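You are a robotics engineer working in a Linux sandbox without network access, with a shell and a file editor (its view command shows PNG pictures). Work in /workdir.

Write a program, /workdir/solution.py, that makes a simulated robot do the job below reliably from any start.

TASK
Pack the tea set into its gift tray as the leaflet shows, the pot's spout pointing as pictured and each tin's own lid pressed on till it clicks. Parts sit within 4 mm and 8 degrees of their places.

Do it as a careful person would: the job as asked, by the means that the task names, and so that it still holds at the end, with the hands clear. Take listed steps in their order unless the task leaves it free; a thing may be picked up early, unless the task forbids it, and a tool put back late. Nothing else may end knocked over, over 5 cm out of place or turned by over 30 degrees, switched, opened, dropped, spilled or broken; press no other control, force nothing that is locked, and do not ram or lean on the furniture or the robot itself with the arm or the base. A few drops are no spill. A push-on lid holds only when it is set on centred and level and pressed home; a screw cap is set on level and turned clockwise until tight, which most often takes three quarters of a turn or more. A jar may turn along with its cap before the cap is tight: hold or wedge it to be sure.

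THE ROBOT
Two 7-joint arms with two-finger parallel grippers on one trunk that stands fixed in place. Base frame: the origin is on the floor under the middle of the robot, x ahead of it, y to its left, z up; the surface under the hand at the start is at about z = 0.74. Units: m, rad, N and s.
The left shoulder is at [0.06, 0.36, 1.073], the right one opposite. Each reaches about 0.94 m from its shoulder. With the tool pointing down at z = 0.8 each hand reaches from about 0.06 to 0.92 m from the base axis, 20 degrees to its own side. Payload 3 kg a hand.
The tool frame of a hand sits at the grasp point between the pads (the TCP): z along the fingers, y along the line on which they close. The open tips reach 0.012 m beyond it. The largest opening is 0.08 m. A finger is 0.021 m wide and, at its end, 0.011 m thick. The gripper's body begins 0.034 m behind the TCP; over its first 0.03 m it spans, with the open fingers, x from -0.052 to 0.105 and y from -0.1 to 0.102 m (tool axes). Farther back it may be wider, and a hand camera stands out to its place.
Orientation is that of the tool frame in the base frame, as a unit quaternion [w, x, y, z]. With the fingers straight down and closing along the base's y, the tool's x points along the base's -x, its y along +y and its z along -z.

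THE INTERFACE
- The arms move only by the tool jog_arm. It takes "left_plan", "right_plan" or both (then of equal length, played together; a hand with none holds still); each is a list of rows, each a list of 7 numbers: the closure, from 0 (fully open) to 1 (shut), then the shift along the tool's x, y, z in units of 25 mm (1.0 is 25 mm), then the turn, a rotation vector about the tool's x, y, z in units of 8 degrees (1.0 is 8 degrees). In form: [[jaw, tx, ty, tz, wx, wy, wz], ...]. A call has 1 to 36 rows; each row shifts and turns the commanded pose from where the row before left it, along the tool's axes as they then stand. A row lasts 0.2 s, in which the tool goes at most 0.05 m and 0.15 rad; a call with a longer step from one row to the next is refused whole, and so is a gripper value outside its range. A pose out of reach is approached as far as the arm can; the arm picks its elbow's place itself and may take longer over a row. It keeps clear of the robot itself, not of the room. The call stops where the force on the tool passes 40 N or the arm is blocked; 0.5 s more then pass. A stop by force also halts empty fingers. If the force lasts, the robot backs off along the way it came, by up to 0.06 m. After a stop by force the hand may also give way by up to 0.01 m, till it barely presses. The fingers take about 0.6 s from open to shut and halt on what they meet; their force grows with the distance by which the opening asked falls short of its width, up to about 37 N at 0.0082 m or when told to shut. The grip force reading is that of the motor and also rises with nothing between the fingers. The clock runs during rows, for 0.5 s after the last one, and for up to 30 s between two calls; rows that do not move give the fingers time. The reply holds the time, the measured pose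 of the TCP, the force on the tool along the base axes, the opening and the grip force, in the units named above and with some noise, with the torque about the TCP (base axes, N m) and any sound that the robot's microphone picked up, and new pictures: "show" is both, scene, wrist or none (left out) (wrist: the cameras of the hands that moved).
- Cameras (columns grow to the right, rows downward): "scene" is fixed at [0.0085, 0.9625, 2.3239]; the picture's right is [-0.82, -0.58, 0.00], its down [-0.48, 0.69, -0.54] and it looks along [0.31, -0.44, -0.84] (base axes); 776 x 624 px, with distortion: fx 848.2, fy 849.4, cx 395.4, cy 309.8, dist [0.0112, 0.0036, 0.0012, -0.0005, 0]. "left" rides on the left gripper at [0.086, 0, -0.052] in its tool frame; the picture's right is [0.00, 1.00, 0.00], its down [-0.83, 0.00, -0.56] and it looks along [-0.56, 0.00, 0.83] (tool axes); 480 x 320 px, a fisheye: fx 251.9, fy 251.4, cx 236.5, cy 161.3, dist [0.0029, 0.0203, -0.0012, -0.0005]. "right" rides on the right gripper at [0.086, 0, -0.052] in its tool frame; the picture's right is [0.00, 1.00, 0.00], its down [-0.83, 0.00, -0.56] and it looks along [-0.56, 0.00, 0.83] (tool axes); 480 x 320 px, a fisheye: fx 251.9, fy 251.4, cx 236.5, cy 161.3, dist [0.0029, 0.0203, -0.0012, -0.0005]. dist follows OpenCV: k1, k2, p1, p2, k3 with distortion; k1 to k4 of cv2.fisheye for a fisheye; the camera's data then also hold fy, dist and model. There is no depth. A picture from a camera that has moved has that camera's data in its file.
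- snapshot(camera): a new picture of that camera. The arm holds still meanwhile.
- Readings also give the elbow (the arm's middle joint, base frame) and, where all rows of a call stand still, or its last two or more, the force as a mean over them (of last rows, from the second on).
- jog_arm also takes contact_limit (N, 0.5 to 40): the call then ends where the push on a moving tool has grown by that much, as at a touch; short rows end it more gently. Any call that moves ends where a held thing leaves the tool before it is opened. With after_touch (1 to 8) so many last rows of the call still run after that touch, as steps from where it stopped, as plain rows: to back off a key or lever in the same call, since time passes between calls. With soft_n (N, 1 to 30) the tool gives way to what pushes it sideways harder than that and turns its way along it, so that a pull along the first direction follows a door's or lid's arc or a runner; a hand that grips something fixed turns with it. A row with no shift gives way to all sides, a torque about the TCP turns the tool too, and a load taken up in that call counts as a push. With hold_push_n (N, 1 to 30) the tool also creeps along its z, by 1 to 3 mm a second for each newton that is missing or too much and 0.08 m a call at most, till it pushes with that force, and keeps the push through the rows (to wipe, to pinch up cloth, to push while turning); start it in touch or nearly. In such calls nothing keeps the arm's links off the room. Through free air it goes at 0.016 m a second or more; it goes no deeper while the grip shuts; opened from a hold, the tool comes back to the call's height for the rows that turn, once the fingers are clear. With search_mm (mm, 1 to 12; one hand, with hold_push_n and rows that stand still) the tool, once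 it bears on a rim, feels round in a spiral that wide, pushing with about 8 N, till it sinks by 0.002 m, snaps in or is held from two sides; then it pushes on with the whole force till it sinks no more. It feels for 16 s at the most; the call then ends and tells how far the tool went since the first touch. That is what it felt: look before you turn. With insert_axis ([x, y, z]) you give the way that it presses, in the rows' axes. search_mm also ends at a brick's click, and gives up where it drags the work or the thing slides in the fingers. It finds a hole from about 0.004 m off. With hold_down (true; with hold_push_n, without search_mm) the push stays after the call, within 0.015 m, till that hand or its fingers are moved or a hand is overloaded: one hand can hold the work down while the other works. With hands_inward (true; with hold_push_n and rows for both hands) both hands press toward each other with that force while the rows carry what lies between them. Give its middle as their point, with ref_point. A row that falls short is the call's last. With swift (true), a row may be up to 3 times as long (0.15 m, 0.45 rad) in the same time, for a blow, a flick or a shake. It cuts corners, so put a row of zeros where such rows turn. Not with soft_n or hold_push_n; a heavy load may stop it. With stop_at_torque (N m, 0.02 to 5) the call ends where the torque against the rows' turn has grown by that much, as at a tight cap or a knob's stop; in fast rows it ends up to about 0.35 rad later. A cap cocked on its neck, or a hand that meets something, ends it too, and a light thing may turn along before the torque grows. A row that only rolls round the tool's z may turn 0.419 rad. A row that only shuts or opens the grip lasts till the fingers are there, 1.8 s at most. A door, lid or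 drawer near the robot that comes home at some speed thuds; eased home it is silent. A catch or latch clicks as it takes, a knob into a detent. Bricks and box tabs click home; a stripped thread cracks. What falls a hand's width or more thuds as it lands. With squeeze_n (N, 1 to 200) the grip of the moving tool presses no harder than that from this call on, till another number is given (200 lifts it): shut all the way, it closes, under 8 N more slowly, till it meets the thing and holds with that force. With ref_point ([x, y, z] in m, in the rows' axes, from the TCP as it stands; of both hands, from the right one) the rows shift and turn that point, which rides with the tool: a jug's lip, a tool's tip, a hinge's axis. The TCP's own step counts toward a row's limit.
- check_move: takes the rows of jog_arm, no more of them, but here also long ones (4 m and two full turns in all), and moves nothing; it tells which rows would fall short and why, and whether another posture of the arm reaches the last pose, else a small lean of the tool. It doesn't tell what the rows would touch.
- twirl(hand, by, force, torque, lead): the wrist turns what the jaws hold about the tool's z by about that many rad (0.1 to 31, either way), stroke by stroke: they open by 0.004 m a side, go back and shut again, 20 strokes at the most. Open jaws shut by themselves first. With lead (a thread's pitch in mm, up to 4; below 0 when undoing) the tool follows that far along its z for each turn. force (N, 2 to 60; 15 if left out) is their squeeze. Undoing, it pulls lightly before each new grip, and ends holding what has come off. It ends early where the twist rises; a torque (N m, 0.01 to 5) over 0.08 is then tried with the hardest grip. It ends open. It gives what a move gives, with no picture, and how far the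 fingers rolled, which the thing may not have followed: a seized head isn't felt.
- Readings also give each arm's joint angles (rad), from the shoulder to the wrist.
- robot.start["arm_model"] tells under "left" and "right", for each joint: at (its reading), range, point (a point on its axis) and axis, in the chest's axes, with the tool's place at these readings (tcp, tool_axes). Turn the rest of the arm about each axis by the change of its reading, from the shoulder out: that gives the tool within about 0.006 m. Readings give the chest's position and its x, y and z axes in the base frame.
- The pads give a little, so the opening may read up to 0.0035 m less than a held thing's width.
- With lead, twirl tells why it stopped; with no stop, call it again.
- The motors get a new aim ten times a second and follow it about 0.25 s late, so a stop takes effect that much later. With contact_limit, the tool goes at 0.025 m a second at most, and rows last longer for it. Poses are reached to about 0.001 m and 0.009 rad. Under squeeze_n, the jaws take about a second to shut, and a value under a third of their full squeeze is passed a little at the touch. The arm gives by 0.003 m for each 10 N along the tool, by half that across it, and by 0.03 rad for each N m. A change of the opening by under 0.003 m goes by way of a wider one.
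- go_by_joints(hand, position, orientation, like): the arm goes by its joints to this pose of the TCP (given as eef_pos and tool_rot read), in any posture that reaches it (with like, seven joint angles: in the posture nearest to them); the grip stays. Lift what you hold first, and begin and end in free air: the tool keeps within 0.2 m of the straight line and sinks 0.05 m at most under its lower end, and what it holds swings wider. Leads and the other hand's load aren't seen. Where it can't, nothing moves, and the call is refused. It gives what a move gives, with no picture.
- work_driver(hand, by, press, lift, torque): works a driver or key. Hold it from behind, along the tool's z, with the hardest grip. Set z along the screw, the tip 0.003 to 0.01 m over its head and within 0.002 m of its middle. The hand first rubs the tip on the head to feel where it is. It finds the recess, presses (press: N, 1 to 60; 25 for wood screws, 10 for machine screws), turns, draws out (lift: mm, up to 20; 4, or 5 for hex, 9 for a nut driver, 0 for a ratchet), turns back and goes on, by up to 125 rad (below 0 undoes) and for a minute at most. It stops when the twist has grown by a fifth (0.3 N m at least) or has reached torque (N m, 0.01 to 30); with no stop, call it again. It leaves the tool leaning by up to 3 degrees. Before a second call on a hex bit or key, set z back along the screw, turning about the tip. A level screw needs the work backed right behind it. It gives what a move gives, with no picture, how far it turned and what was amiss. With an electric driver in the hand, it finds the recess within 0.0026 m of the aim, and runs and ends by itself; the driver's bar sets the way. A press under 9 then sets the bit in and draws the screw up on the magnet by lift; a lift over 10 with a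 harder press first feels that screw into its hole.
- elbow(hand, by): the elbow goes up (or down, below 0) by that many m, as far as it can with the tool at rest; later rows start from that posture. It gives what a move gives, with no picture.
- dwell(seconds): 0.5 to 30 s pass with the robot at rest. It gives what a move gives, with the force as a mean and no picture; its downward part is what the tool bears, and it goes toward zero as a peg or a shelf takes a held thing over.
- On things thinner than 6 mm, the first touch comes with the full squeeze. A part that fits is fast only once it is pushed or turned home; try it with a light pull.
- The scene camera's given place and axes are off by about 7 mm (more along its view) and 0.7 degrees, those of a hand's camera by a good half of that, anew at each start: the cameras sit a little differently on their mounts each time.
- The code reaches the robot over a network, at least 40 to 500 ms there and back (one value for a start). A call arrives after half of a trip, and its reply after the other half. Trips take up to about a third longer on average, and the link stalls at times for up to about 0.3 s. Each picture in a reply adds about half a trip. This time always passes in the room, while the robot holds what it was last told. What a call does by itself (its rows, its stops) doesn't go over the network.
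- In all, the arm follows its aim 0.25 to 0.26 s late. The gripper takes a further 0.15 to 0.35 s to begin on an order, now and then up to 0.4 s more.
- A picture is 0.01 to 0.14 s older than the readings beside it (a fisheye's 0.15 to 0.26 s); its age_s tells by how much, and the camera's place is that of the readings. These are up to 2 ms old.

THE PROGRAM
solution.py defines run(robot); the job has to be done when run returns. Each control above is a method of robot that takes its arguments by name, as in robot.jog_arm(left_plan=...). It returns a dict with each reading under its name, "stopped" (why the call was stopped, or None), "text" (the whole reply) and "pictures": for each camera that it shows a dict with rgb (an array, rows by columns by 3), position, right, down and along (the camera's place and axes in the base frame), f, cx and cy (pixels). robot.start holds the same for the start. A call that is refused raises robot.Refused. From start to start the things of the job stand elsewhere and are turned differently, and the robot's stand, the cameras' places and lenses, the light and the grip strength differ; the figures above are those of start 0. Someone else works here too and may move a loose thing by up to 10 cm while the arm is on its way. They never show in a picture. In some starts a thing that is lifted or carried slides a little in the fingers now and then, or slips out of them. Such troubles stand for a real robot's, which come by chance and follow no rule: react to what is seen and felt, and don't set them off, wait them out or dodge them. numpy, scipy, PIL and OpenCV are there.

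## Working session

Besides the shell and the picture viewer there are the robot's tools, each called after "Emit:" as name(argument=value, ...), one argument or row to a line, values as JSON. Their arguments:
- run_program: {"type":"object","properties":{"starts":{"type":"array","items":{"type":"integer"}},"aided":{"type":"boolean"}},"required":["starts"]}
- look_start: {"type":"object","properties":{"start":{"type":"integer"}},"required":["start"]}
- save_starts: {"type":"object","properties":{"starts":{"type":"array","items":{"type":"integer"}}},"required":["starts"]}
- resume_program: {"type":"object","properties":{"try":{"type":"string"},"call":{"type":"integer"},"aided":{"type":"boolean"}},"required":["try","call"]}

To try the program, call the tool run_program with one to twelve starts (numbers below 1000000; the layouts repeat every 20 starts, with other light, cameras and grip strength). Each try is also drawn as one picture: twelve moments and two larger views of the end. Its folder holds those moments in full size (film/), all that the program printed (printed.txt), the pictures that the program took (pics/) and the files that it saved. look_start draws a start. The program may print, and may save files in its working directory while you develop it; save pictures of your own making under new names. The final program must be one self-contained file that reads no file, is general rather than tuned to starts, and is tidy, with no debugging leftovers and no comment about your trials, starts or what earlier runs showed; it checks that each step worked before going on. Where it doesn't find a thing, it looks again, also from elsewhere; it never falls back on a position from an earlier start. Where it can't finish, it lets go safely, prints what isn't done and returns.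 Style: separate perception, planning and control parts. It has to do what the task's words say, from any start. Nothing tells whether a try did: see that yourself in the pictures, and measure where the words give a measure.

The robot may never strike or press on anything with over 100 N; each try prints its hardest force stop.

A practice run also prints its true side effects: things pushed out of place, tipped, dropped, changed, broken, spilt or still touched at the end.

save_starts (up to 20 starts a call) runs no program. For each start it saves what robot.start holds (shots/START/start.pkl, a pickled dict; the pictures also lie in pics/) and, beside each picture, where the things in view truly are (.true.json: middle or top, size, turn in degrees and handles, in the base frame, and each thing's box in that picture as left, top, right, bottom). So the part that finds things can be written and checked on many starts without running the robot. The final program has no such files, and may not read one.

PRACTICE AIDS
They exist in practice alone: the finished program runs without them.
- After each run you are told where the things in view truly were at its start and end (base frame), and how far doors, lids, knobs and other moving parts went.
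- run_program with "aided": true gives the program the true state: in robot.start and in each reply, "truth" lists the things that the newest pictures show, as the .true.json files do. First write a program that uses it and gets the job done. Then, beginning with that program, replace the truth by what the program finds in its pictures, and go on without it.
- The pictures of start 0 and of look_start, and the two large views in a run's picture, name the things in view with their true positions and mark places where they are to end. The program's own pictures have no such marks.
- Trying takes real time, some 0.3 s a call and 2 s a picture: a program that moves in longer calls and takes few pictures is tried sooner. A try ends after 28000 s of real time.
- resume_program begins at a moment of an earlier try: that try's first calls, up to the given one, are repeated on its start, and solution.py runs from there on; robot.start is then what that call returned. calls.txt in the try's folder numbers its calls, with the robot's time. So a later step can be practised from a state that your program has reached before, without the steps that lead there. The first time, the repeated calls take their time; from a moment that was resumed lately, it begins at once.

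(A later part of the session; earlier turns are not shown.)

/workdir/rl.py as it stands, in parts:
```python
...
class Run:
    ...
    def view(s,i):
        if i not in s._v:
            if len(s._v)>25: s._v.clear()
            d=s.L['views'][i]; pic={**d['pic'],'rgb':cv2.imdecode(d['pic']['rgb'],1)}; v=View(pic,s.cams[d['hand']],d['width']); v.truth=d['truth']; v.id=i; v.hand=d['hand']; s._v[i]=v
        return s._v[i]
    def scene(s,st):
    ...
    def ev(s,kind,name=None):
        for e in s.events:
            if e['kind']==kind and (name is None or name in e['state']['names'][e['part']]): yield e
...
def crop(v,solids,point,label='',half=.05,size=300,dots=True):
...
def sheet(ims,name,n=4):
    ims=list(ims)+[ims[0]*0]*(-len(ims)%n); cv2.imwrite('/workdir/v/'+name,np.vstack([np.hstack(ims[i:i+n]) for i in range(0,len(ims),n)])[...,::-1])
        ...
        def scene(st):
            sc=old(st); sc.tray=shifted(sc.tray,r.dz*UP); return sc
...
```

```bash
cd /workdir && cat src/40_scene.py src/80_scout.py; cat rl.py; cat t7.py
```

```text
# ======================================================================================
# Perception: the scene as a whole
# ======================================================================================

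def overlapping(a, b):
    """Whether two solids claim the same room."""
    if np.linalg.norm(a.middle - b.middle) > a.shape.reach + b.shape.reach:
        return False
    shares = []
    for one, other in ((a, b), (b, a)):
        hull = other.shape.hull
        local = apply(inverse(other.pose), one.cloud[:200])
        shares.append(((local @ hull[:, :3].T + hull[:, 3]).max(1) < 0).mean())
    return max(shares) > 0.15


class Scene:
    """What is known of the table: the tray, the board, the clutter and the parts."""

    SURE, CLEAR, LIKELY = 0.66, 0.58, 0.40  # scores

    def __init__(self, tray):
        self.tray = tray
        self.parts = leaflet_parts()
        self.board, self.board_half = tray, TRAY_HALF
        self.plan = Plan(tray[:3, 3] + (0.12, 0, 0), np.array([0.45, 0.75]), 2 * MM)
        self.colourful = np.zeros(self.plan.shape, bool)
        self.leaflet = np.zeros(self.plan.shape, bool)

    @property
    def board_top(self):
        return self.tray[2, 3] - TRAY_THICKNESS

    @property
    def table_top(self):
        return self.board_top - BOARD_THICKNESS

    def known(self, but=()):
        return [part for part in self.parts if part.pose is not None and part not in but]

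    def missing(self):
        return [part for part in self.parts if part.pose is None]

    def around(self, point, but=(), radius=0.13):
        return [part for part in self.known(but) if np.linalg.norm(part.middle[:2] - point[:2]) < radius]

    def goal(self, part):
        if part.base is None:
            return self.tray @ part.seat
        goal = self.goal(part.base) @ part.seat
        return shifted(goal, (part.base.middle - goal[:3, 3]) * (1, 1, 0)) if part.base.packed else goal

    def seated(self, part, pose):
        """Whether a part at that pose sits in its place, with room to spare within the task's bounds."""
        miss = inverse(self.goal(part)) @ pose
        turned = abs(wrapped(heading_of(miss[:3, 0]), part.shape.period)) if part.shape.period else 0
        shift = apply(miss, part.shape.centre) - part.shape.centre
        on_rim = part.shape.long and abs(miss[2, 0]) > np.radians(1.8)
        return (np.hypot(*shift[:2]) < 3.6 * MM and abs(shift[2]) < 3 * MM and tilt_of(miss) < 6 and turned < 5.5
                and not on_rim)

    def join(self, lid):
        """From its click on, a lid and its base are one part."""
        lid.base.shape, lid.packed = lid.joined, True
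        self.parts.remove(lid)

    def unpack(self, part):
        for other in self.parts:
            other.packed &= part not in (other, other.base)

    def astray(self, part):
        """Whether a part is neither packed nor nearly in its place."""
        return not part.packed and np.linalg.norm((self.goal(part) - part.pose)[:3, 3]) > 6 * MM

    def on_tray(self, part):
        return bool(within(self.tray, TRAY_HALF, part.middle))

    def ground(self, points):
        """The height of the table, the board or the tray's top under each point."""
        return np.where(within(self.tray, TRAY_HALF, points), self.tray[2, 3],
                        np.where(within(self.board, self.board_half, points), self.board_top, self.table_top))

    def floors(self, place, but=()):
        """The heights at which a part may rest near a place: on the ground, in a pocket or on a packed part."""
        floors = [float(self.ground(place))]
        for other in self.parts:
            if other.base is None and np.linalg.norm(self.goal(other)[:2, 3] - place[:2]) < 0.018:
                taken = other.packed and other not in but
                floors.append(other.cloud[:, 2].max() - 6.5 * MM if taken else self.goal(other)[2, 3])
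        return floors

    def footing(self, cloud):
        """A factor that falls from 1 as points sink deeper into the ground than anything could."""
        lowest = np.min([self.ground(cloud + 6 * MM * side) for side in radial(np.arange(0, 360, 90))], axis=0)
        sunk = lowest - POCKET_DEPTH * within(self.tray, TRAY_HALF, cloud) - cloud[:, 2]
        return np.interp(sunk.max(), (3.5 * MM, 8 * MM), (1, 0.5))

    def squared(self, part):
        """The pose in which a part would stand squarely on the nearest floor, or None if it is far from that."""
        floor = min(self.floors(part.middle, but=[part]), key=lambda floor: abs(floor - part.pose[2, 3]))
        if tilt_of(part.pose) < 10 and abs(floor - part.pose[2, 3]) < 5 * MM:
            return pose_of(swing(part.pose[:3, 2], UP) @ part.pose[:3, :3], (*part.middle[:2], floor))
        return None

    def clutter(self):
        """The heights of the other things on the table, taken to rise steeply from their outlines."""
        heights = 0
        for mask, highest in ((self.colourful, 0.04), (self.leaflet, 0.26)):
            depth = cv2.distanceTransform(mask.astype(np.uint8), cv2.DIST_L2, 3) * self.plan.cell
            heights = np.maximum(heights, mask * np.minimum(4 * MM + 1.5 * depth, highest))
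        return heights

    def find_board(self, views):
        plan = Plan(self.tray[:3, 3], np.array([0.36, 0.63]), 3 * MM)
        colours, _ = colour_map(plan, views, self.board_top, ["board"])
        grey = cv2.morphologyEx((colours[0] > 0.4).astype(np.uint8), cv2.MORPH_OPEN, np.ones((5, 5)))
        labels, _ = ndimage.label(grey | within(self.tray, TRAY_HALF + 0.015, plan.xy))
        board = labels == labels[plan.index(self.tray[:3, 3])]
        (x, y), size, heading = cv2.minAreaRect(plan.xy[board].astype(np.float32))
        self.board = pose_of(turn("z", heading), (x, y, self.board_top))
        self.board_half = np.array(size) / 2 + plan.cell / 2

    def find_leaflet(self, views):
        """Takes the large patch behind the board that is not the table's wood for the standing leaflet."""
        colours, weight = colour_map(self.plan, views, self.table_top, ["wood"])
        behind = (within(shifted(self.tray, self.tray[:3, 1] * 0.5), (0.35, 0.35), self.plan.xy)
                  & ~within(self.board, self.board_half + 0.06, self.plan.xy))
        patch = ndimage.binary_opening(behind & ((weight < 0.1) | (colours[0] < 0.4)), np.ones((15, 15)))
        self.leaflet = ndimage.binary_fill_holes(patch)

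    def map_clutter(self, views):
        """Marks what is colourful and no known part, wherever the views show the table well."""
        masks = []
        for view in views:
            mask = np.ones(view.clear.shape, np.uint8)
            for solid in self.known():
                outline = cv2.convexHull(view.project(solid.cloud[:300]).astype(np.int32))
                cv2.fillConvexPoly(mask, outline, 0)
                cv2.polylines(mask, [outline], True, 0, int(7 * view.focal[0] * MM / (view.eye - solid.middle)[2]))
            masks.append(mask)
        dull = ("board", "wood", "black", "brown", "cream", "white", "steel")
        colours, weight = colour_map(self.plan, views, self.table_top + 5 * MM, dull, masks)
        seen = weight > 0.25
        colourful = ndimage.binary_opening(seen & (colours.sum(0) < 0.5), np.ones((3, 3)))
        self.colourful = np.where(seen, colourful, self.colourful) & ~within(self.tray, TRAY_HALF + 0.025, self.plan.xy)
        for part in self.known():
            self.colourful[self.plan.index(part.cloud)] = False

    def track_tray(self, views):
        """Updates the poses of the tray and all that is packed in it; tells whether it is about where it was."""
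        tray, share = fit_tray(views, self.tray, (10, 7, 5, 3, 2, 2), self.known(), firmness=100)
        if share > 0.45:
            self.move_tray(tray)
        return share > 0.45

    def move_tray(self, tray):
        for part in self.parts:
            if part.packed:
                part.pose = tray @ inverse(self.tray) @ part.pose
        self.tray = tray

    def leads(self, views, centre, half_size, count):
        """The shapes of the missing parts, each with the free places in a region where its colours gather."""
        plan = Plan(centre, np.broadcast_to(half_size, 2), 3 * MM)
        colours, _ = colour_map(plan, views, self.board_top + 0.016)
        leads = []
        for shape in dict.fromkeys(part.shape for part in self.missing()):
            places = [place for place in likely_places(shape, plan, colours, 4 * count)
                      if not self.around(place, radius=0.016) and not self.leaflet[self.plan.index(place)]]
            leads += [(shape, place) for place in places[:count]]
        return leads

    def hiders(self, point, but=()):
        return [*self.around(point, but), Felt(self.tray)]

    def fit_upright(self, shape, place, views):
        ground = float(self.ground(place))
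        views = best_views(views, np.r_[place[:2], ground + 0.015], 4)
        if not views:
            return Solid(shape)
        return resolve(shape, place, views, ground, "upright", self.hiders(place), self.footing)

    def examine(self, shape, place, views, but=()):
        """The best pose of a shape near a place, whether it stands, leans or lies there."""
        floors, others = self.floors(place, but), self.hiders(place, but)

        def in_stance(stance):
            return best_of([resolve(shape, place, views, floor, stance, others, self.footing) for floor in floors])

        best = in_stance("upright")
        for stance, needed in (("leaning", 0.25 < best.score < 0.9), ("lying", best.score < self.SURE)):
            fit = in_stance(stance) if needed else best
            if fit.score > best.score + 0.02 and tilt_of(fit.pose) > 6:
                best = fit
        return best

    def refit(self, part, pose, views, prior):
        """A part fitted anew, from a pose that is nearly right."""
        others = self.hiders(part.middle, but=[part])
        pose = fit_shape(part.shape, pose, views, (4, 3, 2, 1.5, 1.5), prior, others)
        pose = with_features(part.shape, pose, views, others)
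        if part.shape.shows_spin:
            pose = fit_shape(part.shape, pose, views, (2, 1.5), prior, others)
        return Solid(part.shape, pose, agreement(part.shape, pose, views, others))

    def refit_standing(self, part, views, shift):
        """The same on the premise that it stands squarely, within about that shift (mm) of its known place."""
        pose = self.squared(part)
        if pose is None:
            return Solid(part.shape)
        return self.refit(part, pose, views, leeway(part.shape, pose, (shift, shift, 0.1), 0.1))

    def remeasure(self, part, views):
        """A part that has hardly moved, taken to stand squarely unless it clearly fits better otherwise."""
        square = self.refit_standing(part, views, 5)
        if square.pose is not None and any(lid.packed and lid.base is part for lid in self.parts):
            return square  # under its lid, a pot hardly shows a tilt; the lid does
        loose = self.refit(part, part.pose, views, leeway(part.shape, part.pose, 5, 6))
        return loose if square.pose is None or loose.score > square.score + 0.05 else square

    def review(self, part, views, thorough):
        """Updates a part's pose from close views, or forgets it if they show that it has gone."""
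        views = best_views(views, part.middle, 3)
        if len(views) < 2 and not thorough:
            return
        fit = self.remeasure(part, views)
        if thorough or fit.score < self.LIKELY:
            fresh = self.examine(part.shape, part.middle, views, but=[part])
            swung = 0 if fresh.pose is None else angle_between(fresh.pose[:3, 2], fit.pose[:3, 2])
            if part.clicks and swung > 90:  # a tin's lid looks much the same from either side
                fresh.pose = flipped(part.shape, fresh.pose)
            if fresh.score > fit.score + (0.08 if swung > 6 else 0.02):
                fit = fresh
            if part.clicks:
                fit.pose = right_way_up(fit, views)
        part.pose, part.score = fit.pose if fit.score > 0.8 * self.LIKELY else None, fit.score
        if part.packed and (part.pose is None or not self.seated(part, part.pose)):
            self.unpack(part)

    def shows(self, view, part):
        """How well one view bears a part's pose out."""
        return agreement(part.shape, part.pose, [view], self.hiders(part.middle, but=[part]))

    def fit_held(self, part, view):
        """The pose of a part in the fingers: much as it was gripped, or else slid down or swung between the pads."""
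        def fitted(pose, reaches, prior, trust):
            pose = fit_shape(shape, pose, [view], reaches, prior, others)
            return Solid(shape, pose, trust * agreement(shape, pose, [view], others))

        shape, others = part.shape, self.around(part.middle, but=[part])
        firm = leeway(shape, part.pose, (0.5, 0.7, 0.4), (0.6, 1.3), view.tool[:3, :3], spin=3.5)
        fits = [fitted(part.pose, (2, 2, 1.5, 1.5), firm, 1.0)]
        closing = view.tool[:3, 1]
        level = unit(np.cross(closing, UP))
        axes = np.c_[level, closing, np.cross(level, closing)]
        for degrees in (0, -10, 10, -20, 20):
            for drop in (0, 4, 8, 12):
                start = shifted(fits[0].pose, -drop * MM * UP)
                start = nudged(start, np.r_[0, 0, 0, np.radians(degrees) * closing], view.tool[:3, 3])
                loose = leeway(shape, start, (1, 0.2, 2), (0.7, 3), axes, spin=2)
                fits.append(fitted(start, (4, 3, 2, 1.5), loose, 0.85 - abs(degrees) / 200))
            if best_of(fits).score > 0.45:
                break
        best = best_of(fits)
        return Solid(shape, with_labels(shape, best.pose, [view], others), best.score)

    def assign(self, fits, least):
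        """Gives the best of the fits to missing parts of their shapes; only a lid and its base may share room."""
        for fit in sorted(fits, key=lambda fit: -fit.score):
            twins = [part for part in self.missing() if part.shape is fit.shape]
            if twins and fit.score > least:
                part = min(twins, key=lambda part: np.linalg.norm(self.goal(part)[:3, 3] - fit.middle))
                touched = [other for other in self.known() if overlapping(fit, other)]
                if all(fit.score > self.CLEAR and (other is part.base or other.base is part) for other in touched):
                    part.pose, part.score = fit.pose, fit.score


# ======================================================================================
# Control: looking around
# ======================================================================================

class Scout:
    """Takes the hand cameras to where they can tell what the scene still lacks."""

    def __init__(self, rig):
        self.rig, self.scene = rig, None

    def survey(self):
        """Finds the tray, calibrates both cameras on it, and finds everything around it."""
        rig = self.rig
        rig.use("left")
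        tray, views = self.find_tray([(0.5, y, TRAY_TOP) for y in (0.25, 0.0, 0.5, -0.25)], range(0, 360, 3))
        centre = tray[:3, 3] + (0.08, -0.04, 0)
        for hand in HANDS:
            rig.use(hand)
            views += self.calibrate(tray)
            views += self.scan(centre, (0.23, 0.55), 0.27, [hand])
        scene = self.scene
        scene.find_board(views)
        scene.find_leaflet(views)
        self.find(views, centre, (0.36, 0.66))
        scene.map_clutter(views)
        self.search_table()
        return scene

    def find_tray(self, lookouts, headings):
        """Looks down at one place after another till the tray shows; returns its pose and the views."""
        views = []
        for point in lookouts:
            views += filter(None, [self.rig.look_at(np.array(point), 0.41, 0, 15)])
            tray = spot_tray(views, headings) if len(views) > 1 else None
            if tray is not None:
                tray, share = fit_tray(views, tray, (10, 6, 4, 3))
                if share > 0.3:
                    return tray, views
        raise Setback("the tray is nowhere to be seen")

    def calibrate(self, tray):
        """Measures how the camera of the hand in use sits on its mount, from views of the tray from all round."""
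        arm = self.rig.arm
        side = arm.body.side
        point = tray[:3, 3] + (0, 0.08 * side, 0)
        views, share = [], 0
        for looks in (((0.18, 0, -5), (0.22, 60, 10), (0.24, -60, 25), (0.2, -125, 5)),
                      ((0.25, -90, 10), (0.2, -30, 0), (0.25, 30, 20))):
            views += filter(None, [self.rig.look_at(point, far, heading * side, pitch) for far, heading, pitch in looks])
            if len(views) > 2:
                tray, share = fit_tray(views, tray, (14, 10, 7, 5, 3, 2, 2, 1.5), calibrate=True)
            if share > 0.7:
                arm.camera.grey = board_grey(views, tray)
                self.scene = self.rig.scene = self.scene or Scene(tray)
                return views
        raise Setback(f"the {arm.hand} camera could not be calibrated")

    def nearer_hand(self, point):
        return "left" if point[1] > self.scene.tray[1, 3] - 0.04 else "right"

    def scan(self, centre, half_size, height, hands=HANDS):
        """Views that cover a region from that height."""
        counts = np.maximum(np.round(2 * np.array(half_size) / (height * np.array([0.9, 0.7]))), (1, 2)).astype(int)
        xs, ys = (centre[i] + half_size[i] * ((2 * np.arange(n) + 1) / n - 1) for i, n in enumerate(counts))
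        points = [np.array([x, y, self.scene.board_top]) for i, x in enumerate(xs) for y in ys[::(-1) ** i]]
        views = []
        for hand in sorted(hands, key=lambda hand: hand not in self.rig.out):
            for point in (point for point in points if self.nearer_hand(point) == hand):
                self.rig.use(hand)
                views += filter(None, [self.rig.look_at(point, height / 0.95, 0, 15)])
        if not views:
            raise OutOfReach(f"no camera gets a view of the place at {centre[:2].round(2)}")
        return views

    def close_views(self, point, hand=None):
        """Two close views of a point from different sides."""
        hand = hand or self.nearer_hand(point)
        views = []
        for hand in (hand, *(other for other in HANDS if other != hand)):
            arm = self.rig.use(hand)
            bearing = arm.body.bearing(point)
            first = 1 if arm.body.roll(arm.pose) > bearing else -1
            for side in (first, -first):
                tries = (self.rig.look_at(point, 0.16, bearing + side * heading, 0) for heading in (45, 90, 20))
                views += itertools.islice(filter(None, tries), 1)
            if len(views) > 1:
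                break
        return views

    def find(self, views, centre, half_size):
        """Finds the missing parts in a region: plain cases in the given views, the others from close by."""
        scene = self.scene
        leads = [(scene.fit_upright(shape, place, views), place) for shape, place in scene.leads(views, centre, half_size, 4)]
        scene.assign([fit for fit, _ in leads], scene.SURE)
        doubtful, visited = [], []
        for lead, place in sorted(leads, key=lambda lead: -lead[0].score):
            lacking = sum(part.shape is lead.shape for part in scene.missing())
            rivals = sum(fit.shape is lead.shape and fit.score > max(0.5, 2 * lead.score) for fit in doubtful)
            fresh = all(np.linalg.norm(place - earlier) > 0.03 for earlier in visited)
            if lacking > rivals and fresh and not scene.around(place, radius=0.02):
                visited.append(place)
                close = self.close_views(np.r_[place, scene.ground(place) + 0.015])
                fits = [scene.examine(shape, spot, close) for shape, spot in scene.leads(close, place, 0.04, 1)] if close else []
                scene.assign(fits, scene.SURE)
                doubtful += fits
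        scene.assign(doubtful, scene.LIKELY)

    def search_table(self):
        """Looks for what is missing: for a lid on its own pot or tin, and then closely all over the table."""
        scene = self.scene
        for lid in [part for part in scene.missing() if part.base and part.base.packed]:
            place = scene.goal(lid)[:3, 3]
            if views := self.close_views(place):
                scene.assign([scene.examine(lid.shape, place, views)], scene.CLEAR)
        centre, half_size = scene.tray[:3, 3] + (0.08, -0.04, 0), (0.3, 0.65)
        if scene.missing():
            self.find(self.scan(centre, half_size, 0.21), centre, half_size)

    def look_around(self, place):
        """Checks on everything round about a place, and looks for what has gone: there, and then everywhere."""
        scene = self.scene
        views = self.scan(place, (0.12, 0.12), 0.22)
        if within(scene.tray, TRAY_HALF + 0.03, place) and not scene.track_tray(views):
            self.follow_tray()
        for part in scene.around(place):
            scene.review(part, views, thorough=False)
        self.find(views, place, 0.18)
        scene.map_clutter(views)
        self.search_table()

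    def inspect(self, part, hand=None):
        """Measures a part from close by and checks on its neighbours; returns the views."""
        scene, place, known = self.scene, part.middle, len(self.scene.known())
        views = self.close_views(place, hand)
        if not views:
            raise OutOfReach(f"no camera gets near the {part.name}")
        if scene.on_tray(part):
            scene.track_tray(views)
        for other in [part, *scene.around(place, but=[part], radius=0.11)]:
            if not other.packed or other is part:
                scene.review(other, views, thorough=other is part)
        if len(scene.known()) < known:
            self.look_around(place)
            raise Setback("things have been moved")
        scene.map_clutter(views)
        return views

    def follow_tray(self):
        """Finds the tray again after it was moved."""
        old = self.scene.tray
        lookouts = [old[:3, 3] + (0, y, 0) for y in (0.1, -0.1, 0.3, -0.3)]
        tray, views = self.find_tray(lookouts, heading_of(old[:3, 0]) + np.arange(-90, 90, 3))
        self.scene.move_tray(shifted(tray, (old - tray)[2, 3] * UP))
        self.scene.track_tray(views)

    def check_tray(self):
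        """Goes over the tray from close by, to see that all that was packed still sits in its place."""
        scene = self.scene
        for x in (0.12, 0, -0.12):
            views = self.close_views(apply(scene.tray, np.array([x, 0, 0.01])))
            if views and not scene.track_tray(views):
                self.follow_tray()
            for part in scene.known():
                if part.packed and abs(apply(inverse(scene.tray), part.middle)[0] - x) < 0.06:
                    scene.review(part, views, thorough=False)
"""run-log helpers"""
import os; os.environ['OMP_NUM_THREADS']='1'; os.environ['OPENBLAS_NUM_THREADS']='1'
import glob,pickle
exec(''.join(open(f).read() for f in sorted(glob.glob('/workdir/src/*.py'))))
np.set_printoptions(precision=2,suppress=True,linewidth=160)
TN={'pot':'small clay pot','lid of the pot':'small clay pot lid','jug':'cream sharing jug','scoop':'bamboo leaf scoop','tortoise':'clay tortoise',**{f'{c} tin':f'small {c} tin' for c in('red','green','black')},**{f'lid of the {c} tin':f'{c} tin lid' for c in('red','green','black')}}
def tname(p): return TN.get(p.name) or p.name.split('(')[1][:-1]+' tasting cup'
def short(p): return p.name.replace('lid of the ','L-').replace(' tin','T').replace(' ','')[:8]
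def mm(v): return '('+','.join('%.1f'%x for x in np.ravel(v)/MM)+')'
PARTS=leaflet_parts()
class Run:
    def __init__(s,name):
        s.name=name; s.L=L=pickle.load(open(f'/workdir/runs/{name}/log.pkl','rb')); s.cams={h:Camera(*c) for h,c in L['cameras'].items()}; s.events=L['events']; s._v={}
    def view(s,i):
        if i not in s._v:
            if len(s._v)>25: s._v.clear()
            d=s.L['views'][i]; pic={**d['pic'],'rgb':cv2.imdecode(d['pic']['rgb'],1)}; v=View(pic,s.cams[d['hand']],d['width']); v.truth=d['truth']; v.id=i; v.hand=d['hand']; s._v[i]=v
        return s._v[i]
    def scene(s,st):
        sc=Scene(np.array(s.L['survey']['tray'])); sv=s.L['survey']; sc.board,sc.board_half,sc.colourful,sc.leaflet=sv['board'],sv['board_half'],sv['colourful'],sv['leaflet']; sc.tray=st['tray']
        import copy
        ps={p.name:copy.copy(p) for p in PARTS}
        for p in ps.values():
            if p.base: p.base=ps[p.base.name]
        sc.parts=list(ps.values())
        for p in list(sc.parts):
            if p.name not in st['names']: sc.join(p)
        for n,pose,k in zip(st['names'],st['poses'],st['packed']): ps[n].pose,ps[n].packed=pose,k
        return sc
    def ev(s,kind,name=None):
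        for e in s.events:
            if e['kind']==kind and (name is None or name in e['state']['names'][e['part']]): yield e
def truth(v,p,near=None):
    tt=[t for t in (v.truth or []) if t['name']==tname(p)]
    if not tt: return None
    near=p.middle if near is None else near
    return min(tt,key=lambda t:np.linalg.norm(near-t['centre']))
def crop(v,solids,point,label='',half=.05,size=300,dots=True):
    c=v.project(point); r=half*v.focal[0]/np.linalg.norm(v.eye-point); k=size/2/r
    M=np.array([[k,0,size/2-k*c[0]],[0,k,size/2-k*c[1]]])
    im=np.clip(cv2.warpAffine(v.rgb/v.camera.grey*130,M,(size,size),flags=cv2.INTER_CUBIC),0,255).astype(np.uint8)
    for s in solids:
        if s.pose is None or not dots: continue
        p=s.shape.outline(apply(inverse(s.pose),v.eye))[0]
        for a in (v.project(apply(s.pose,p))@M[:,:2].T+M[:,2])[::2]: cv2.circle(im,tuple(int(round(x)) for x in a),0,(0,255,255),-1)
    cv2.putText(im,label,(2,12),0,.42,(255,255,0),1); return im
def sheet(ims,name,n=4):
    ims=list(ims)+[ims[0]*0]*(-len(ims)%n); cv2.imwrite('/workdir/v/'+name,np.vstack([np.hstack(ims[i:i+n]) for i in range(0,len(ims),n)])[...,::-1])
def recal(r):
    """use the recalibrated cameras of an old run; returns a function that maps a logged state to the new tray height"""
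    f='/workdir/cache/recal_%s.pkl'%r.name
    if os.path.exists(f):
        c=pickle.load(open(f,'rb'))
        for h in HANDS: r.cams[h].error=c[h]
        r.dz=c['z','left']-r.L['survey']['tray'][2,3]
        old=r.scene
        def scene(st):
            sc=old(st); sc.tray=shifted(sc.tray,r.dz*UP); return sc
        r.scene=scene
    return r
from rl import *
import sys,time
def scene_of(s):
    V,cams,tray,q,T,d=load(s); sc=Scene(tray); sc.board,sc.board_half,cl,P=pickle.load(open(f'cache/scene{s}.pkl','rb'))
    for p,(a,b) in zip(sc.parts,P): p.pose,p.score=a,b
    W=[v for v in V if v.tag in('first','cal','survey')]
    # repair wrong survey poses from the truth
    used=[]
    for p in sc.parts:
        tt=[t for t in T if t['name']==tname(p) and not any(t is u for u in used)]
        if not tt: continue
        t=min(tt,key=lambda t:np.linalg.norm(p.middle-t['centre'])) if p.pose is not None else tt[0]; used.append(t)
        if t.get('tilt',0)<3: p.pose=placed(p.shape,turn('z',t['yaw']),np.array(t['centre']))
        elif p.pose is None or abs(tilt_of(p.pose)-t['tilt'])>8 or np.linalg.norm(p.middle-t['centre'])>.008:
            c=np.array(t['centre']); f=sc.examine(p.shape,c,best_views(V,c,3),but=[p]); p.pose=f.pose; print('   re-examined',short(p),'%.2f t%.0f/%d'%(f.score,tilt_of(f.pose),t['tilt']))
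    sc.find_leaflet(W); sc.map_clutter(W)
    return sc,d
if __name__=='__main__':
  for s in map(int,sys.argv[1:]):
    f=f'cache/plan{s}.pkl'
    if not os.path.exists(f):
        sc,d=scene_of(s); pickle.dump((sc.tray,sc.board,sc.board_half,sc.colourful,sc.leaflet,[p.pose for p in sc.parts],{k:v for k,v in d['start'].items() if k!='pictures'}),open(f,'wb'))
    tray,b,bh,c,l,P,start=pickle.load(open(f,'rb')); sc=Scene(tray); sc.board,sc.board_half,sc.colourful,sc.leaflet=b,bh,c,l
    for p,a in zip(sc.parts,P): p.pose=a
    pl=Planner(sc,{h:Kinematics(start,h) for h in HANDS}); out=[]; t0=time.time()
    for p in sc.parts:
        for k in range(5):
            m=pl.next_move(p)
            if m is None: out.append('!!'+short(p)+' NONE'); p.pose=sc.goal(p); p.packed=True; break
            a,b=m.part.pose@inverse(m.held),m.target@inverse(m.held); la,lb=[np.sign(x[2,0])*(180-tilt_of(x)) for x in(a,b)]
            o=short(m.part)+':'+m.hand[0]
            if abs(la)>3 or abs(lb)>3: o+='(%.0f>%.0f)'%(la,lb)
            if min(m.gaps)<4.5*MM: o+='[g%.0f/%.0f]'%tuple(np.array(m.gaps)/MM)
            if not m.final: o='~'+o+'t%.0f>%.0f'%(tilt_of(m.part.pose),tilt_of(m.target))
            if len(o)>len(short(m.part))+2: out.append(o)
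            pl.hand=m.hand; m.part.pose=m.target
            if m.final: p.packed=True; break
            if tilt_of(m.target)<30: m.part.pose=pose_of(swing(m.target[:3,2],UP)@m.target[:3,:3],np.r_[m.target[:2,3],sc.board_top])
        else: out.append('!!'+short(p)+' LOOP'); p.pose=sc.goal(p); p.packed=True
    print(s,'%.0fs'%(time.time()-t0),' '.join(out),flush=True)
```

```bash
cd /workdir && cat dev_tail.py | head -120; sed -n 390,412p runs/016_start413/dev.txt | cut -c1-220
```

```text
# ---- development logging (not part of the final program)
import pickle, time, traceback
FLIP_TEST=False; BUDGET=3900
LOG=dict(views=[],events=[],text=[]); SHEET=[]; T0=time.time(); DEV={}
TN={'pot':'small clay pot','lid of the pot':'small clay pot lid','jug':'cream sharing jug','scoop':'bamboo leaf scoop','tortoise':'clay tortoise',**{f'{c} tin':f'small {c} tin' for c in('red','green','black')},**{f'lid of the {c} tin':f'{c} tin lid' for c in('red','green','black')}}
def tname(p): return TN.get(p.name) or p.name.split('(')[1][:-1]+' tasting cup'
def short(p): return p.name.replace('lid of the ','L-').replace(' tin','T').replace(' ','')[:8]
def say(*a): LOG['text'].append('%4.0f '%(time.time()-T0)+' '.join(map(str,a)))
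def mm(v): return '('+','.join('%.1f'%x for x in np.ravel(v)/MM)+')'
def vs_truth(p,pose,view):
    tt=[t for t in (getattr(view,'truth',None) or []) if t['name']==tname(p)]
    if not tt or pose is None: return ''
    m=apply(pose,p.shape.centre); t=min(tt,key=lambda t:np.linalg.norm(m-t['centre']))
    return 'err%s tilt %.0f/%.0f'%(mm(m-t['centre']),tilt_of(pose),t.get('tilt',0))+(' yaw %.0f'%wrapped(heading_of(pose[:3,0])-t['yaw'],p.shape.period) if p.shape.period else '')
def crop(v,solids,point,label,half=.05,size=200):
    c=v.project(point); r=half*v.focal[0]/np.linalg.norm(v.eye-point); k=size/2/r
    M=np.array([[k,0,size/2-k*c[0]],[0,k,size/2-k*c[1]]])
    im=np.clip(cv2.warpAffine(v.balanced*130,M,(size,size),flags=cv2.INTER_CUBIC),0,255).astype(np.uint8)
    for s in solids:
        if s.pose is None: continue
        p=s.shape.outline(apply(inverse(s.pose),v.eye))[0]
        for a in (v.project(apply(s.pose,p))@M[:,:2].T+M[:,2])[::2]: cv2.circle(im,tuple(int(round(x)) for x in a),0,(0,255,255),-1)
    cv2.putText(im,label,(2,12),0,.42,(255,255,0),1); SHEET.append(im)
def state(sc): return dict(tray=sc.tray,names=[p.name for p in sc.parts],poses=[p.pose for p in sc.parts],packed=[p.packed for p in sc.parts])
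def wrap(cls,name):
    def deco(f):
        old=getattr(cls,name); setattr(cls,name,lambda self,*a,**k:f(old,self,*a,**k))
    return deco
@wrap(Arm,'look')
def _(old,self):
    r=self._call(self.robot.snapshot,camera=self.hand); pic=r['pictures'][self.hand]; v=View(pic,self.camera,self.width); v.truth=r.get('truth'); v.id=len(LOG['views']); DEV['view']=v
    LOG['views'].append(dict(pic={**pic,'rgb':cv2.imencode('.jpg',np.asarray(pic['rgb']),[cv2.IMWRITE_JPEG_QUALITY,96,cv2.IMWRITE_JPEG_SAMPLING_FACTOR,cv2.IMWRITE_JPEG_SAMPLING_FACTOR_444])[1]},hand=self.hand,width=self.width,truth=v.truth,pose=self.pose_as_read))
    self.bias=inverse(self.pose_as_read)@v.tool; return v
@wrap(Arm,'_call')
def _(old,self,control,**o):
    try: r=old(self,control,**o)
    except Setback as e: say('   REFUSED',e); raise
    o={k:v for k,v in o.items() if 'plan' not in k}
    if r.get('heard') or 'hold_push_n' in o or (r.get('stopped') and 'as much as' not in r['stopped']): say('   reply',o,r.get('stopped'),'heard',r.get('heard'),'F',self.reading('force'),'at',mm(self.pose[:3,3]),'w %.1f'%(self.width/MM))
    if r.get('truth'):
        for t in r['truth']:
            if 'cup' not in t['name']:
                c=DEV.setdefault('seen',{}).get(t['name']); DEV['seen'][t['name']]=np.array(t['centre']); m=DEV['packer'].carried or DEV.get('last'); DEV['last']=m
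                if c is not None and np.linalg.norm(c-t['centre'])>.005 and not (m and tname(m.part)==t['name']): say('   TRUTH moved',t['name'],c,t['centre'])
    LOG.setdefault('joints',[]).append((time.time()-T0,r.get('clock'),self.hand,self.pose,self.reading('joint angles'),self.reading('elbow'),self.width))
    return r
@wrap(Arm,'raise_elbow')
def _(old,self):
    a,j=self.elbow_sway(),self.reading('joint angles'); old(self); say('   elbow',self.hand,'%.2f>%.2f'%(a,self.elbow_sway()),np.round(j,1),np.round(self.reading('joint angles'),1))
@wrap(Arm,'can_follow')
def _(old,self,path):
    ok=old(self,path)
    if not ok:
        try: t=self.robot.check_move(**{f"{self.hand}_plan": self._rows(path,stride=1.0,swivel=1.0)+self._still(1)})['text']
        except Exception as e: t=repr(e)
        say('   CANNOT',self.hand,np.round(self.reading('joint angles'),1),'to',path[-1][:3,3].round(2),'roll %.0f'%self.body.roll(path[-1]),t.replace('\n',' ')[:330])
    return ok
@wrap(Arm,'feel')
def _(old,self,goal,*a,**k):
    t=old(self,goal,*a,**k)
    if t or a[:1]!=(self.GUARDED,): say('   feel touched',t,'miss',mm((self.pose-goal)[:3,3]),'F',self.reading('force'))
    return t
@wrap(Arm,'grip')
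def _(old,self,f):
    old(self,f); say('   grip w %.1f f %.1f'%(self.width/MM,self.reading('grasp_force')))
def fitlog(kind):
    def f(old,self,part,views,*a,**k):
        vs=views if isinstance(views,list) else [views]; before=part.pose; st=state(self); r=old(self,part,views,*a,**k); res=part if r is None else r
        LOG['events'].append(dict(kind=kind,part=self.parts.index(part),views=[v.id for v in vs],state=st,pose=res.pose,score=res.score,args=a,kw=k))
        if kind=='review' and not k.get('thorough') and res.pose is not None and not st['packed'][self.parts.index(part)]: return r
        if not vs or kind=='refit' and DEV.get('inreview'): return r
        d=mm(apply(res.pose,part.shape.centre)-apply(before,part.shape.centre)) if res.pose is not None else 'GONE'
        say('  ',kind,short(part),'v%d %.2f moved'%(vs[0].id,res.score),d,'tilt %.0f'%tilt_of(res.pose) if res.pose is not None else '',vs_truth(part,res.pose,vs[0]))
        if len(SHEET)<200: crop(vs[0],[res],apply(before,part.shape.centre),'%s %s %.2f v%d'%(kind[:4],short(part),res.score,vs[0].id))
        return r
    return f
wrap(Scene,'remeasure')(fitlog('refit')); wrap(Scene,'fit_held')(fitlog('held'))
@wrap(Scene,'review')
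def _(old,self,*a,**k):
    DEV['inreview']=1
    try: return old(self,*a,**k)
    finally: DEV['inreview']=0
wrap(Scene,'review')(fitlog('review'))
@wrap(Scene,'examine')
def _(old,self,shape,place,views,but=()):
    st=state(self); r=old(self,shape,place,views,but); p=next(p for p in self.parts if p.shape is shape)
    LOG['events'].append(dict(kind='examine',part=self.parts.index(p),views=[v.id for v in views],state=st,place=place,but=[self.parts.index(b) for b in but],pose=r.pose,score=r.score))
    if not DEV.get('inreview'): say('   examine',short(p),'v%d'%views[0].id,np.round(place[:2],2),'%.2f'%r.score,'' if r.pose is None else 'tilt %.0f'%tilt_of(r.pose),vs_truth(p,r.pose,views[0]))
    return r
@wrap(Scene,'track_tray')
def _(old,self,views):
    t=self.tray; st=state(self); ok=old(self,views); LOG['events'].append(dict(kind='track',views=[v.id for v in views],state=st,tray=self.tray,ok=ok))
    say('   track v%d'%views[0].id,ok,mm((self.tray-t)[:3,3]),'yaw %.1f'%heading_of(self.tray[:3,0])); return ok
@wrap(Scene,'seated')
def _(old,self,part,pose):
    ok=old(self,part,pose); m=inverse(self.goal(part))@pose
    if np.linalg.norm(m[:3,3])<.03: say('   seated',short(part),ok,mm(m[:3,3]),'tilt %.1f yaw %.1f'%(tilt_of(m),wrapped(heading_of(m[:3,0]),part.shape.period or 1)))
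    return ok
@wrap(Scout,'survey')
def _(old,self):
    sc=old(self); say('survey',sc.tray[:3,3].round(4),len(LOG['views']),'views;',' '.join('%s %.2f%s'%(short(p),p.score,'' if p.pose is not None and tilt_of(p.pose)<3 else '!' if p.pose is None else ' t%.0f'%tilt_of(p.pose)) for p in sc.parts))
    if FLIP_TEST:
        k=int(abs(sum(self.rig.arms['left'].robot.start['left_eef_pos']))*1e4)%9; lid=[p for p in sc.parts if p.clicks][k%3]
        if k<3 and lid.pose is not None and tilt_of(lid.pose)<30: lid.pose=flipped(lid.shape,lid.pose); say('FLIP TEST',lid.name); print('FLIP TEST',lid.name)
    LOG['survey']=dict(state(sc),board=sc.board,board_half=sc.board_half,colourful=sc.colourful,leaflet=sc.leaflet); return sc
@wrap(Packer,'attempt')
def _(old,self,f,*a):
    DEV['n']=DEV.get('n',0)+1
    if (time.time()-T0>BUDGET or DEV['n']>90) and not DEV.get('abort'): DEV['abort']=1; raise RuntimeError('DEV ABORT')
    say('==',f.__name__ if f.__name__!='<lambda>' else 'check' if not a else '',*[short(p) if isinstance(p,Part) else np.round(p,2) for p in a]); return old(self,f,*a)
@wrap(Packer,'back_off')
def _(old,self,e):
    say('   SETBACK',type(e).__name__,e); return old(self,e)
@wrap(Arm,'untwist')
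def _(old,self):
    j=self.reading('joint angles'); old(self); say('   untwist',self.hand,np.round(j,1),np.round(self.reading('joint angles'),1))
@wrap(Packer,'take')
def _(old,self,m,views):
2453    review cup1(gre v223 0.75 moved (0.1,0.4,0.0) tilt 0 err(0.4,0.8,-0.1) tilt 0/0
2453    seated cup2(whi True (1.4,-0.1,0.0) tilt 0.0 yaw 0.0
2453    review cup2(whi v223 0.77 moved (-0.2,0.4,0.0) tilt 0 err(-0.5,-0.1,-0.1) tilt 0/0
2453    pot 0.74! L-pot 0.76! jug 0.71 redT 0.53 greenT 0.70 blackT 0.64 scoop 0.75 tortoise 0.63 cup1(gre 0.75 cup2(whi 0.77 cup3(blu 0.79 cup4(blu 0.76 cup5(whi 0.68 cup6(gre 0.75
2453 == advance pot
2468    elbow right 0.11>0.07 [-0.1  0.5  0.8  2.2 -0.6  0.7  1.2] [ 0.1  0.4  0.6  2.2 -0.4  0.6  1. ]
2479    review pot v225 0.78 moved (-0.6,1.5,-1.7) tilt 103 err(-1.3,-0.3,1.2) tilt 103/104 yaw -1
2480    SETBACK Setback no hand can take the pot
2486 == advance pot
2492    elbow right 0.11>0.06 [-0.1  0.5  0.8  2.2 -0.6  0.7 -0.4] [ 0.2  0.4  0.5  2.2 -0.3  0.6 -0.6]
2500    review pot v227 0.72 moved (0.5,-0.2,-0.5) tilt 104 err(-0.8,-0.5,0.7) tilt 104/104 yaw -1
2501    SETBACK Setback no hand can take the pot
2506 == advance pot
2521    review pot v229 0.78 moved (0.0,-0.1,0.4) tilt 104 err(-0.8,-0.6,1.1) tilt 104/104 yaw -1
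2521    SETBACK Setback no hand can take the pot
2526 == advance pot
2538    review pot v231 0.74 moved (-0.5,0.2,0.2) tilt 103 err(-1.3,-0.4,1.3) tilt 103/104 yaw -0
2539    SETBACK Setback no hand can take the pot
2542 == advance pot
2556    review pot v233 0.74 moved (0.3,-0.0,-0.3) tilt 103 err(-1.0,-0.4,1.0) tilt 103/104 yaw -0
2557    SETBACK Setback no hand can take the pot
2561 == advance pot
2575    review pot v235 0.74 moved (-0.2,0.1,-0.1) tilt 103 err(-1.2,-0.3,0.9) tilt 103/104 yaw -0
```

```bash
cd /workdir && cat > a90.py <<'E'
from rl import *
r=Run('016_start413')
es=list(r.ev('review','pot'))
print([ (e['views'] if 'views' in e else e.keys()) for e in es][:5])
e=[e for e in es if e['state']['names'][e['part']]=='pot'][-1]
sc=r.scene(e['state']); p=sc.parts[0]
print(p.pose)
ims=[]
for i in [34,35]+list(e['views']):
    v=r.view(i); ims.append(crop(v,[p],p.middle,str(i),half=.08,size=450))
sheet(ims,'a.png',2)
E
python a90.py
```

```text
[[30, 31], [60, 61], [100, 101], [225, 226], [227, 228]]
[[-0.83  0.47  0.3   0.46]
 [ 0.37  0.06  0.93 -0.02]
 [ 0.41  0.88 -0.23  0.79]
 [ 0.    0.    0.    1.  ]]
```

View /workdir/v/a.png

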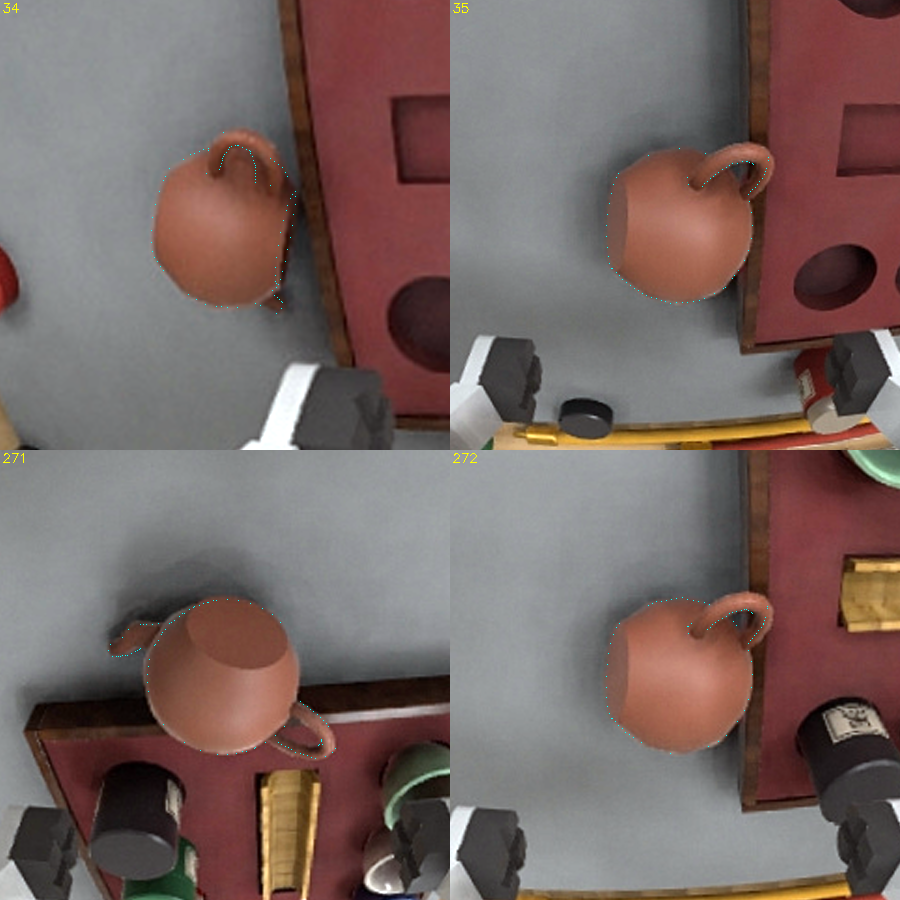

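```bash
cd /workdir && cat src/25_set.py src/37_leaflet.py | head -130; cat src/50_kin.py | head -60
```

```text
def radial(degrees):
    angles = np.radians(degrees)
    return np.stack([np.cos(angles), np.sin(angles), 0 * angles], -1)


TIN_RADIUS, NECK_RADIUS = 18.6, 17.0  # mm
LABEL_SPAN = 41  # degrees to either side of the tin's y axis


def tin_shape(colour, closed=False):
    """A coloured can with a bare neck and two opposite labels, which have the colour of the neck."""
    neck = [(colour, [(NECK_RADIUS, 35.6)]), ("steel", [(NECK_RADIUS, 43.6), (16.4, 44.6), (0, 44.6)])]
    lid = [(colour, [(TIN_RADIUS, 36), (18.7, 49.2), (17.7, 50.1), (0, 50.2)])]
    body = lathe((colour, [(0, 0), (17.9, 0), (TIN_RADIUS, 0.7), (TIN_RADIUS, 35.4)]), *(lid if closed else neck))
    x, y, z = np.moveaxis(body.points, -1, 0)
    body.materials[(abs(y) > abs(x) * 1.1) & (z > 13) & (z < 32)] = "steel"
    ring = radial(np.arange(0, 360, 5))
    sides = np.repeat(radial(np.array([90, 90, 270, 270]) + LABEL_SPAN * np.array([-1, 1, -1, 1])), 7, axis=0)
    away = np.cross(UP, sides) * np.repeat([-1, 1, -1, 1], 7)[:, None]
    seams = [Seam(TIN_RADIUS * sides + np.tile(np.linspace(15, 30, 7), 4)[:, None] * UP, sides, away, "steel")]
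    if not closed:
        seams.append(Seam(NECK_RADIUS * ring + 35.6 * UP, ring + UP, np.tile(UP, (len(ring), 1)), colour))
    return Shape([body], grips=[(28, 5), (31, 0), (28, 8), (14, 7)], period=180, seams=seams, is_tin=True)


def tin_lid_shape(colour):
    body = lathe((colour, [(0, 12.5), (17.3, 12.5), (17.3, 0), (18.5, 0), (18.7, 13), (17.7, 13.9), (0, 14)]))
    return Shape([body], grips=[(8, 7), (9, 9), (5, 8), (3, 9)])


def cup_shape(colour):
    outside = [(0, 0), (11.3, 0), (12.4, 3), (15.8, 7), (19.1, 13.2), (20.4, 17.5), (22, 26.5), (23.5, 31.6)]
    inside = [(23.5, 33), (20.9, 33.6), (20.1, 31.9), (18.2, 22.4), (16.7, 13.2), (11.1, 6.1), (0, 4.6)]
    return Shape([lathe((colour, outside + inside))], grips=[(30, 1), (27, 5), (22, 6)])


def pot_shape():
    outside = [(0, 0), (16.6, 0), (21.2, 5.1), (25.3, 12.1), (27.6, 20.2), (26.9, 29.3), (23.4, 37.1), (17.1, 42.9)]
    body = lathe(("clay", [*outside, (15.6, 42.9)]), ("hollow", [(15.6, 40.5), (25.3, 24.3), (14.2, 3), (0, 3)]))
    spout = tube("clay", [(27.3, 20.4, 4.9), (37.2, 26.7, 4.5), (41.1, 34.4, 3.7), (47, 40.9, 2.9)], 180)
    handle = tube("clay", [(25.3, 34.9, 2.5), (35.4, 34.8, 2.5), (43.1, 32.4, 2.5), (45.1, 26.8, 2.5), (42, 22.2, 2.5),
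                           (35.4, 19.3, 2.5), (27.3, 17.7, 2.5)])
    return Shape([body, spout, handle], grips=[(24, 4)], period=360)


def pot_lid_shape():
    body = lathe(("clay", [(0, 0), (12.4, 0), (13.4, 1), (13.4, 7.1), (19.2, 7.1), (19.3, 8.8), (13, 11.3), (5.2, 13.8),
                           (5.3, 17.3), (5.8, 22.8), (3.7, 23.9), (0, 25.2)]))
    return Shape([body], grips=[(19, 9), (21, 9), (8, 8)])


def jug_shape():
    outside = [(0, 0), (16.3, 0), (18.9, 5.1), (21.8, 13.2), (23.2, 23.3), (21.7, 33.4), (20.2, 42.5), (21.4, 51.3)]
    inside = [(20.8, 52.3), (18.9, 52.3), (18.3, 51.3), (18, 44.5), (20.3, 22.3), (13.2, 4), (0, 3)]
    body = with_lip(lathe(("cream", outside + inside), sides=72), start=42.5, stretch=0.205, width=17)
    return Shape([body], grips=[(26, 5), (32, 4)], period=360)


def tortoise_shape():
    plinth = [(0, 0), (18.5, 0), (18.5, 13.8), (9.2, 13.8)]
    body = lathe(("brown", [*plinth, (9.2, 17.7), (13.9, 17.7), (13.7, 21), (11.1, 26), (7.3, 30), (0, 32)]))
    head = tube("brown", [(11.2, 19.3, 4.8), (18.2, 24.5, 2.8)], -90)
    legs = [tube("brown", [(10.2, 19.3, 3.1), (15.5, 14.7, 3.1)], heading) for heading in range(45, 360, 90)]
    ring = radial(np.arange(0, 360, 7.5))
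    brink = Seam(18.5 * ring + 13.8 * UP, ring, np.tile(UP, (len(ring), 1)), "brown")
    return Shape([body, head], grips=[(20.5, 8), (21, 9), (8, 8)], period=360, seams=[brink], trim=legs)


def scoop_shape():
    half = [(4.3, 0), (9.9, 3.7), (12.1, 8.4), (13, 13.2), (10.2, 13.2), (9.4, 8.4), (7.6, 4.7), (3, 2.6)]
    body = channel("bamboo", [(0, 0), *half, *[(-y, z) for y, z in reversed(half)], (0, 0)], 109)
    return Shape([body], grips=[(12, 7.4), (6, 8)], period=180)


# ======================================================================================
# The job as the leaflet shows it
# ======================================================================================

LID_SEAT = 36 * MM  # the height of a lid's foot over that of its pot or tin


@dataclass(eq=False)
class Part(Solid):
    name: str = ""
    seat: np.ndarray = None  # its pose when packed, in the frame of the tray or of its base
    base: Solid = None  # the part that it is the lid of
    joined: Shape = None  # for a lid that clicks on: the shape that it and its base then make together
    packed: bool = False

    @property
    def clicks(self):
        return self.joined is not None


def leaflet_parts():
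    """The parts in the order of the leaflet's steps. Their shapes' axes are drawn parallel to the tray's."""
    def in_pocket(name, shape, pocket):
        x, y, _ = POCKETS[pocket]
        return Part(shape, name=name, seat=pose_of(position=(x * MM, y * MM, -POCKET_DEPTH)))

    def lid_of(base, shape, joined=None):
        return Part(shape, name=f"lid of the {base.name}", seat=pose_of(position=LID_SEAT * UP), base=base,
                    joined=joined)

    pot = in_pocket("pot", pot_shape(), "pot")
    colours = ("red", "green", "black")
    tins = [in_pocket(f"{colour} tin", tin_shape(colour), f"tin {i + 1}") for i, colour in enumerate(colours)]
    lids = [lid_of(tin, tin_lid_shape(colour), tin_shape(colour, closed=True)) for tin, colour in zip(tins, colours)]
    glazes = {"green": cup_shape("celadon"), "white": cup_shape("white"), "blue": cup_shape("blue")}
    cups = [in_pocket(f"cup {i + 1} ({glaze})", glazes[glaze], f"cup {i + 1}")
            for i, glaze in enumerate(("green", "white", "blue", "blue", "white", "green"))]
    scoop = Part(scoop_shape(), name="scoop", seat=pose_of(position=(SLOT[0] * MM, SLOT[1] * MM, -SLOT_DEPTH)))
    return [pot, lid_of(pot, pot_lid_shape()), in_pocket("jug", jug_shape(), "jug"), *tins, *lids,
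            scoop, in_pocket("tortoise", tortoise_shape(), "tortoise"), *cups]

# ======================================================================================
# Planning: reach
# ======================================================================================

DOWN = np.diag([-1.0, 1.0, -1.0])  # fingers down, closing along y, the camera on the robot's side


def attitude(heading, pitch=0.0):
    """The tool's axes at that heading; a positive pitch raises the camera's side of the hand."""
    return turn("z", heading) @ turn("y", pitch) @ DOWN


def lean_of(pose):
    """The rotation vector by which the tool leans from straight down."""
    return Rotation.from_matrix(swing(-UP, pose[:3, 2])).as_rotvec()


def wrist_of(poses):
    return poses[..., :3, 3] - 0.21 * poses[..., :3, 2]


class Kinematics:
    """The arm's joints, for judging its reach."""

    STRETCHED = 0.47  # the elbow's angle when the arm is straight
    KEEP_OFF = 0.31  # the least distance of the wrist from the column under either shoulder

    def __init__(self, start, hand):
        model = start["arm_model"][hand]
        chest = pose_of(np.array(start["chest axes"], float).T, start["chest position"])
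        self.side = 1 if hand == "left" else -1
        self.zero = np.array(model["at"])
        self.limits = np.array(model["range"]).T
        self.points = apply(chest, np.array(model["point"]))
        self.axes = unit(np.array(model["axis"]) @ chest[:3, :3].T)
        self.tool = chest @ pose_of(Rotation.from_matrix(np.array(model["tool_axes"]).T).as_matrix(), model["tcp"])
        self.shoulder, self.other_shoulder = self.points[0], self.points[0] * (1, -1, 1)
        self.rest = pose_of(attitude(30 * self.side), self.shoulder + (0.26, 0.34 * self.side, 0.03))

    def bearing(self, points):
        return heading_of(points - self.shoulder)

    def roll(self, poses):
        """The hand's heading apart from its lean, unwound to lie within the travel of the last joint."""
        middle = self.bearing(poses[..., :3, 3]) - 45 * self.side
        heading = np.degrees(np.arctan2(-poses[..., 1, 0] - poses[..., 0, 1], poses[..., 1, 1] - poses[..., 0, 0]))
        return middle + wrapped(heading - middle)

    def glide(self, start, goal, fine=False):
        """Poses from start to goal, straight but for skirting the shoulders, rolling the way the last joint allows."""
        lean0, lean1, roll0, roll1 = lean_of(start), lean_of(goal), self.roll(start), self.roll(goal)
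        degrees = max(abs(roll1 - roll0), np.degrees(np.linalg.norm(lean1 - lean0)))
        distance = np.linalg.norm((goal - start)[:3, 3])
        count = 1 + int(degrees / 8 + distance / 0.015 if fine else max(degrees / 36, distance / 0.18))
        poses = np.array([pose_of(Rotation.from_rotvec(lean0 + t * (lean1 - lean0)).as_matrix()
                                  @ attitude(roll0 + t * (roll1 - roll0)), start[:3, 3] + t * (goal - start)[:3, 3])
                          for t in np.arange(1, count + 1) / count])
        for shoulder in (self.shoulder, self.other_shoulder):
            away = (wrist_of(poses[:-1]) - shoulder) * (1, 1, 0)
```

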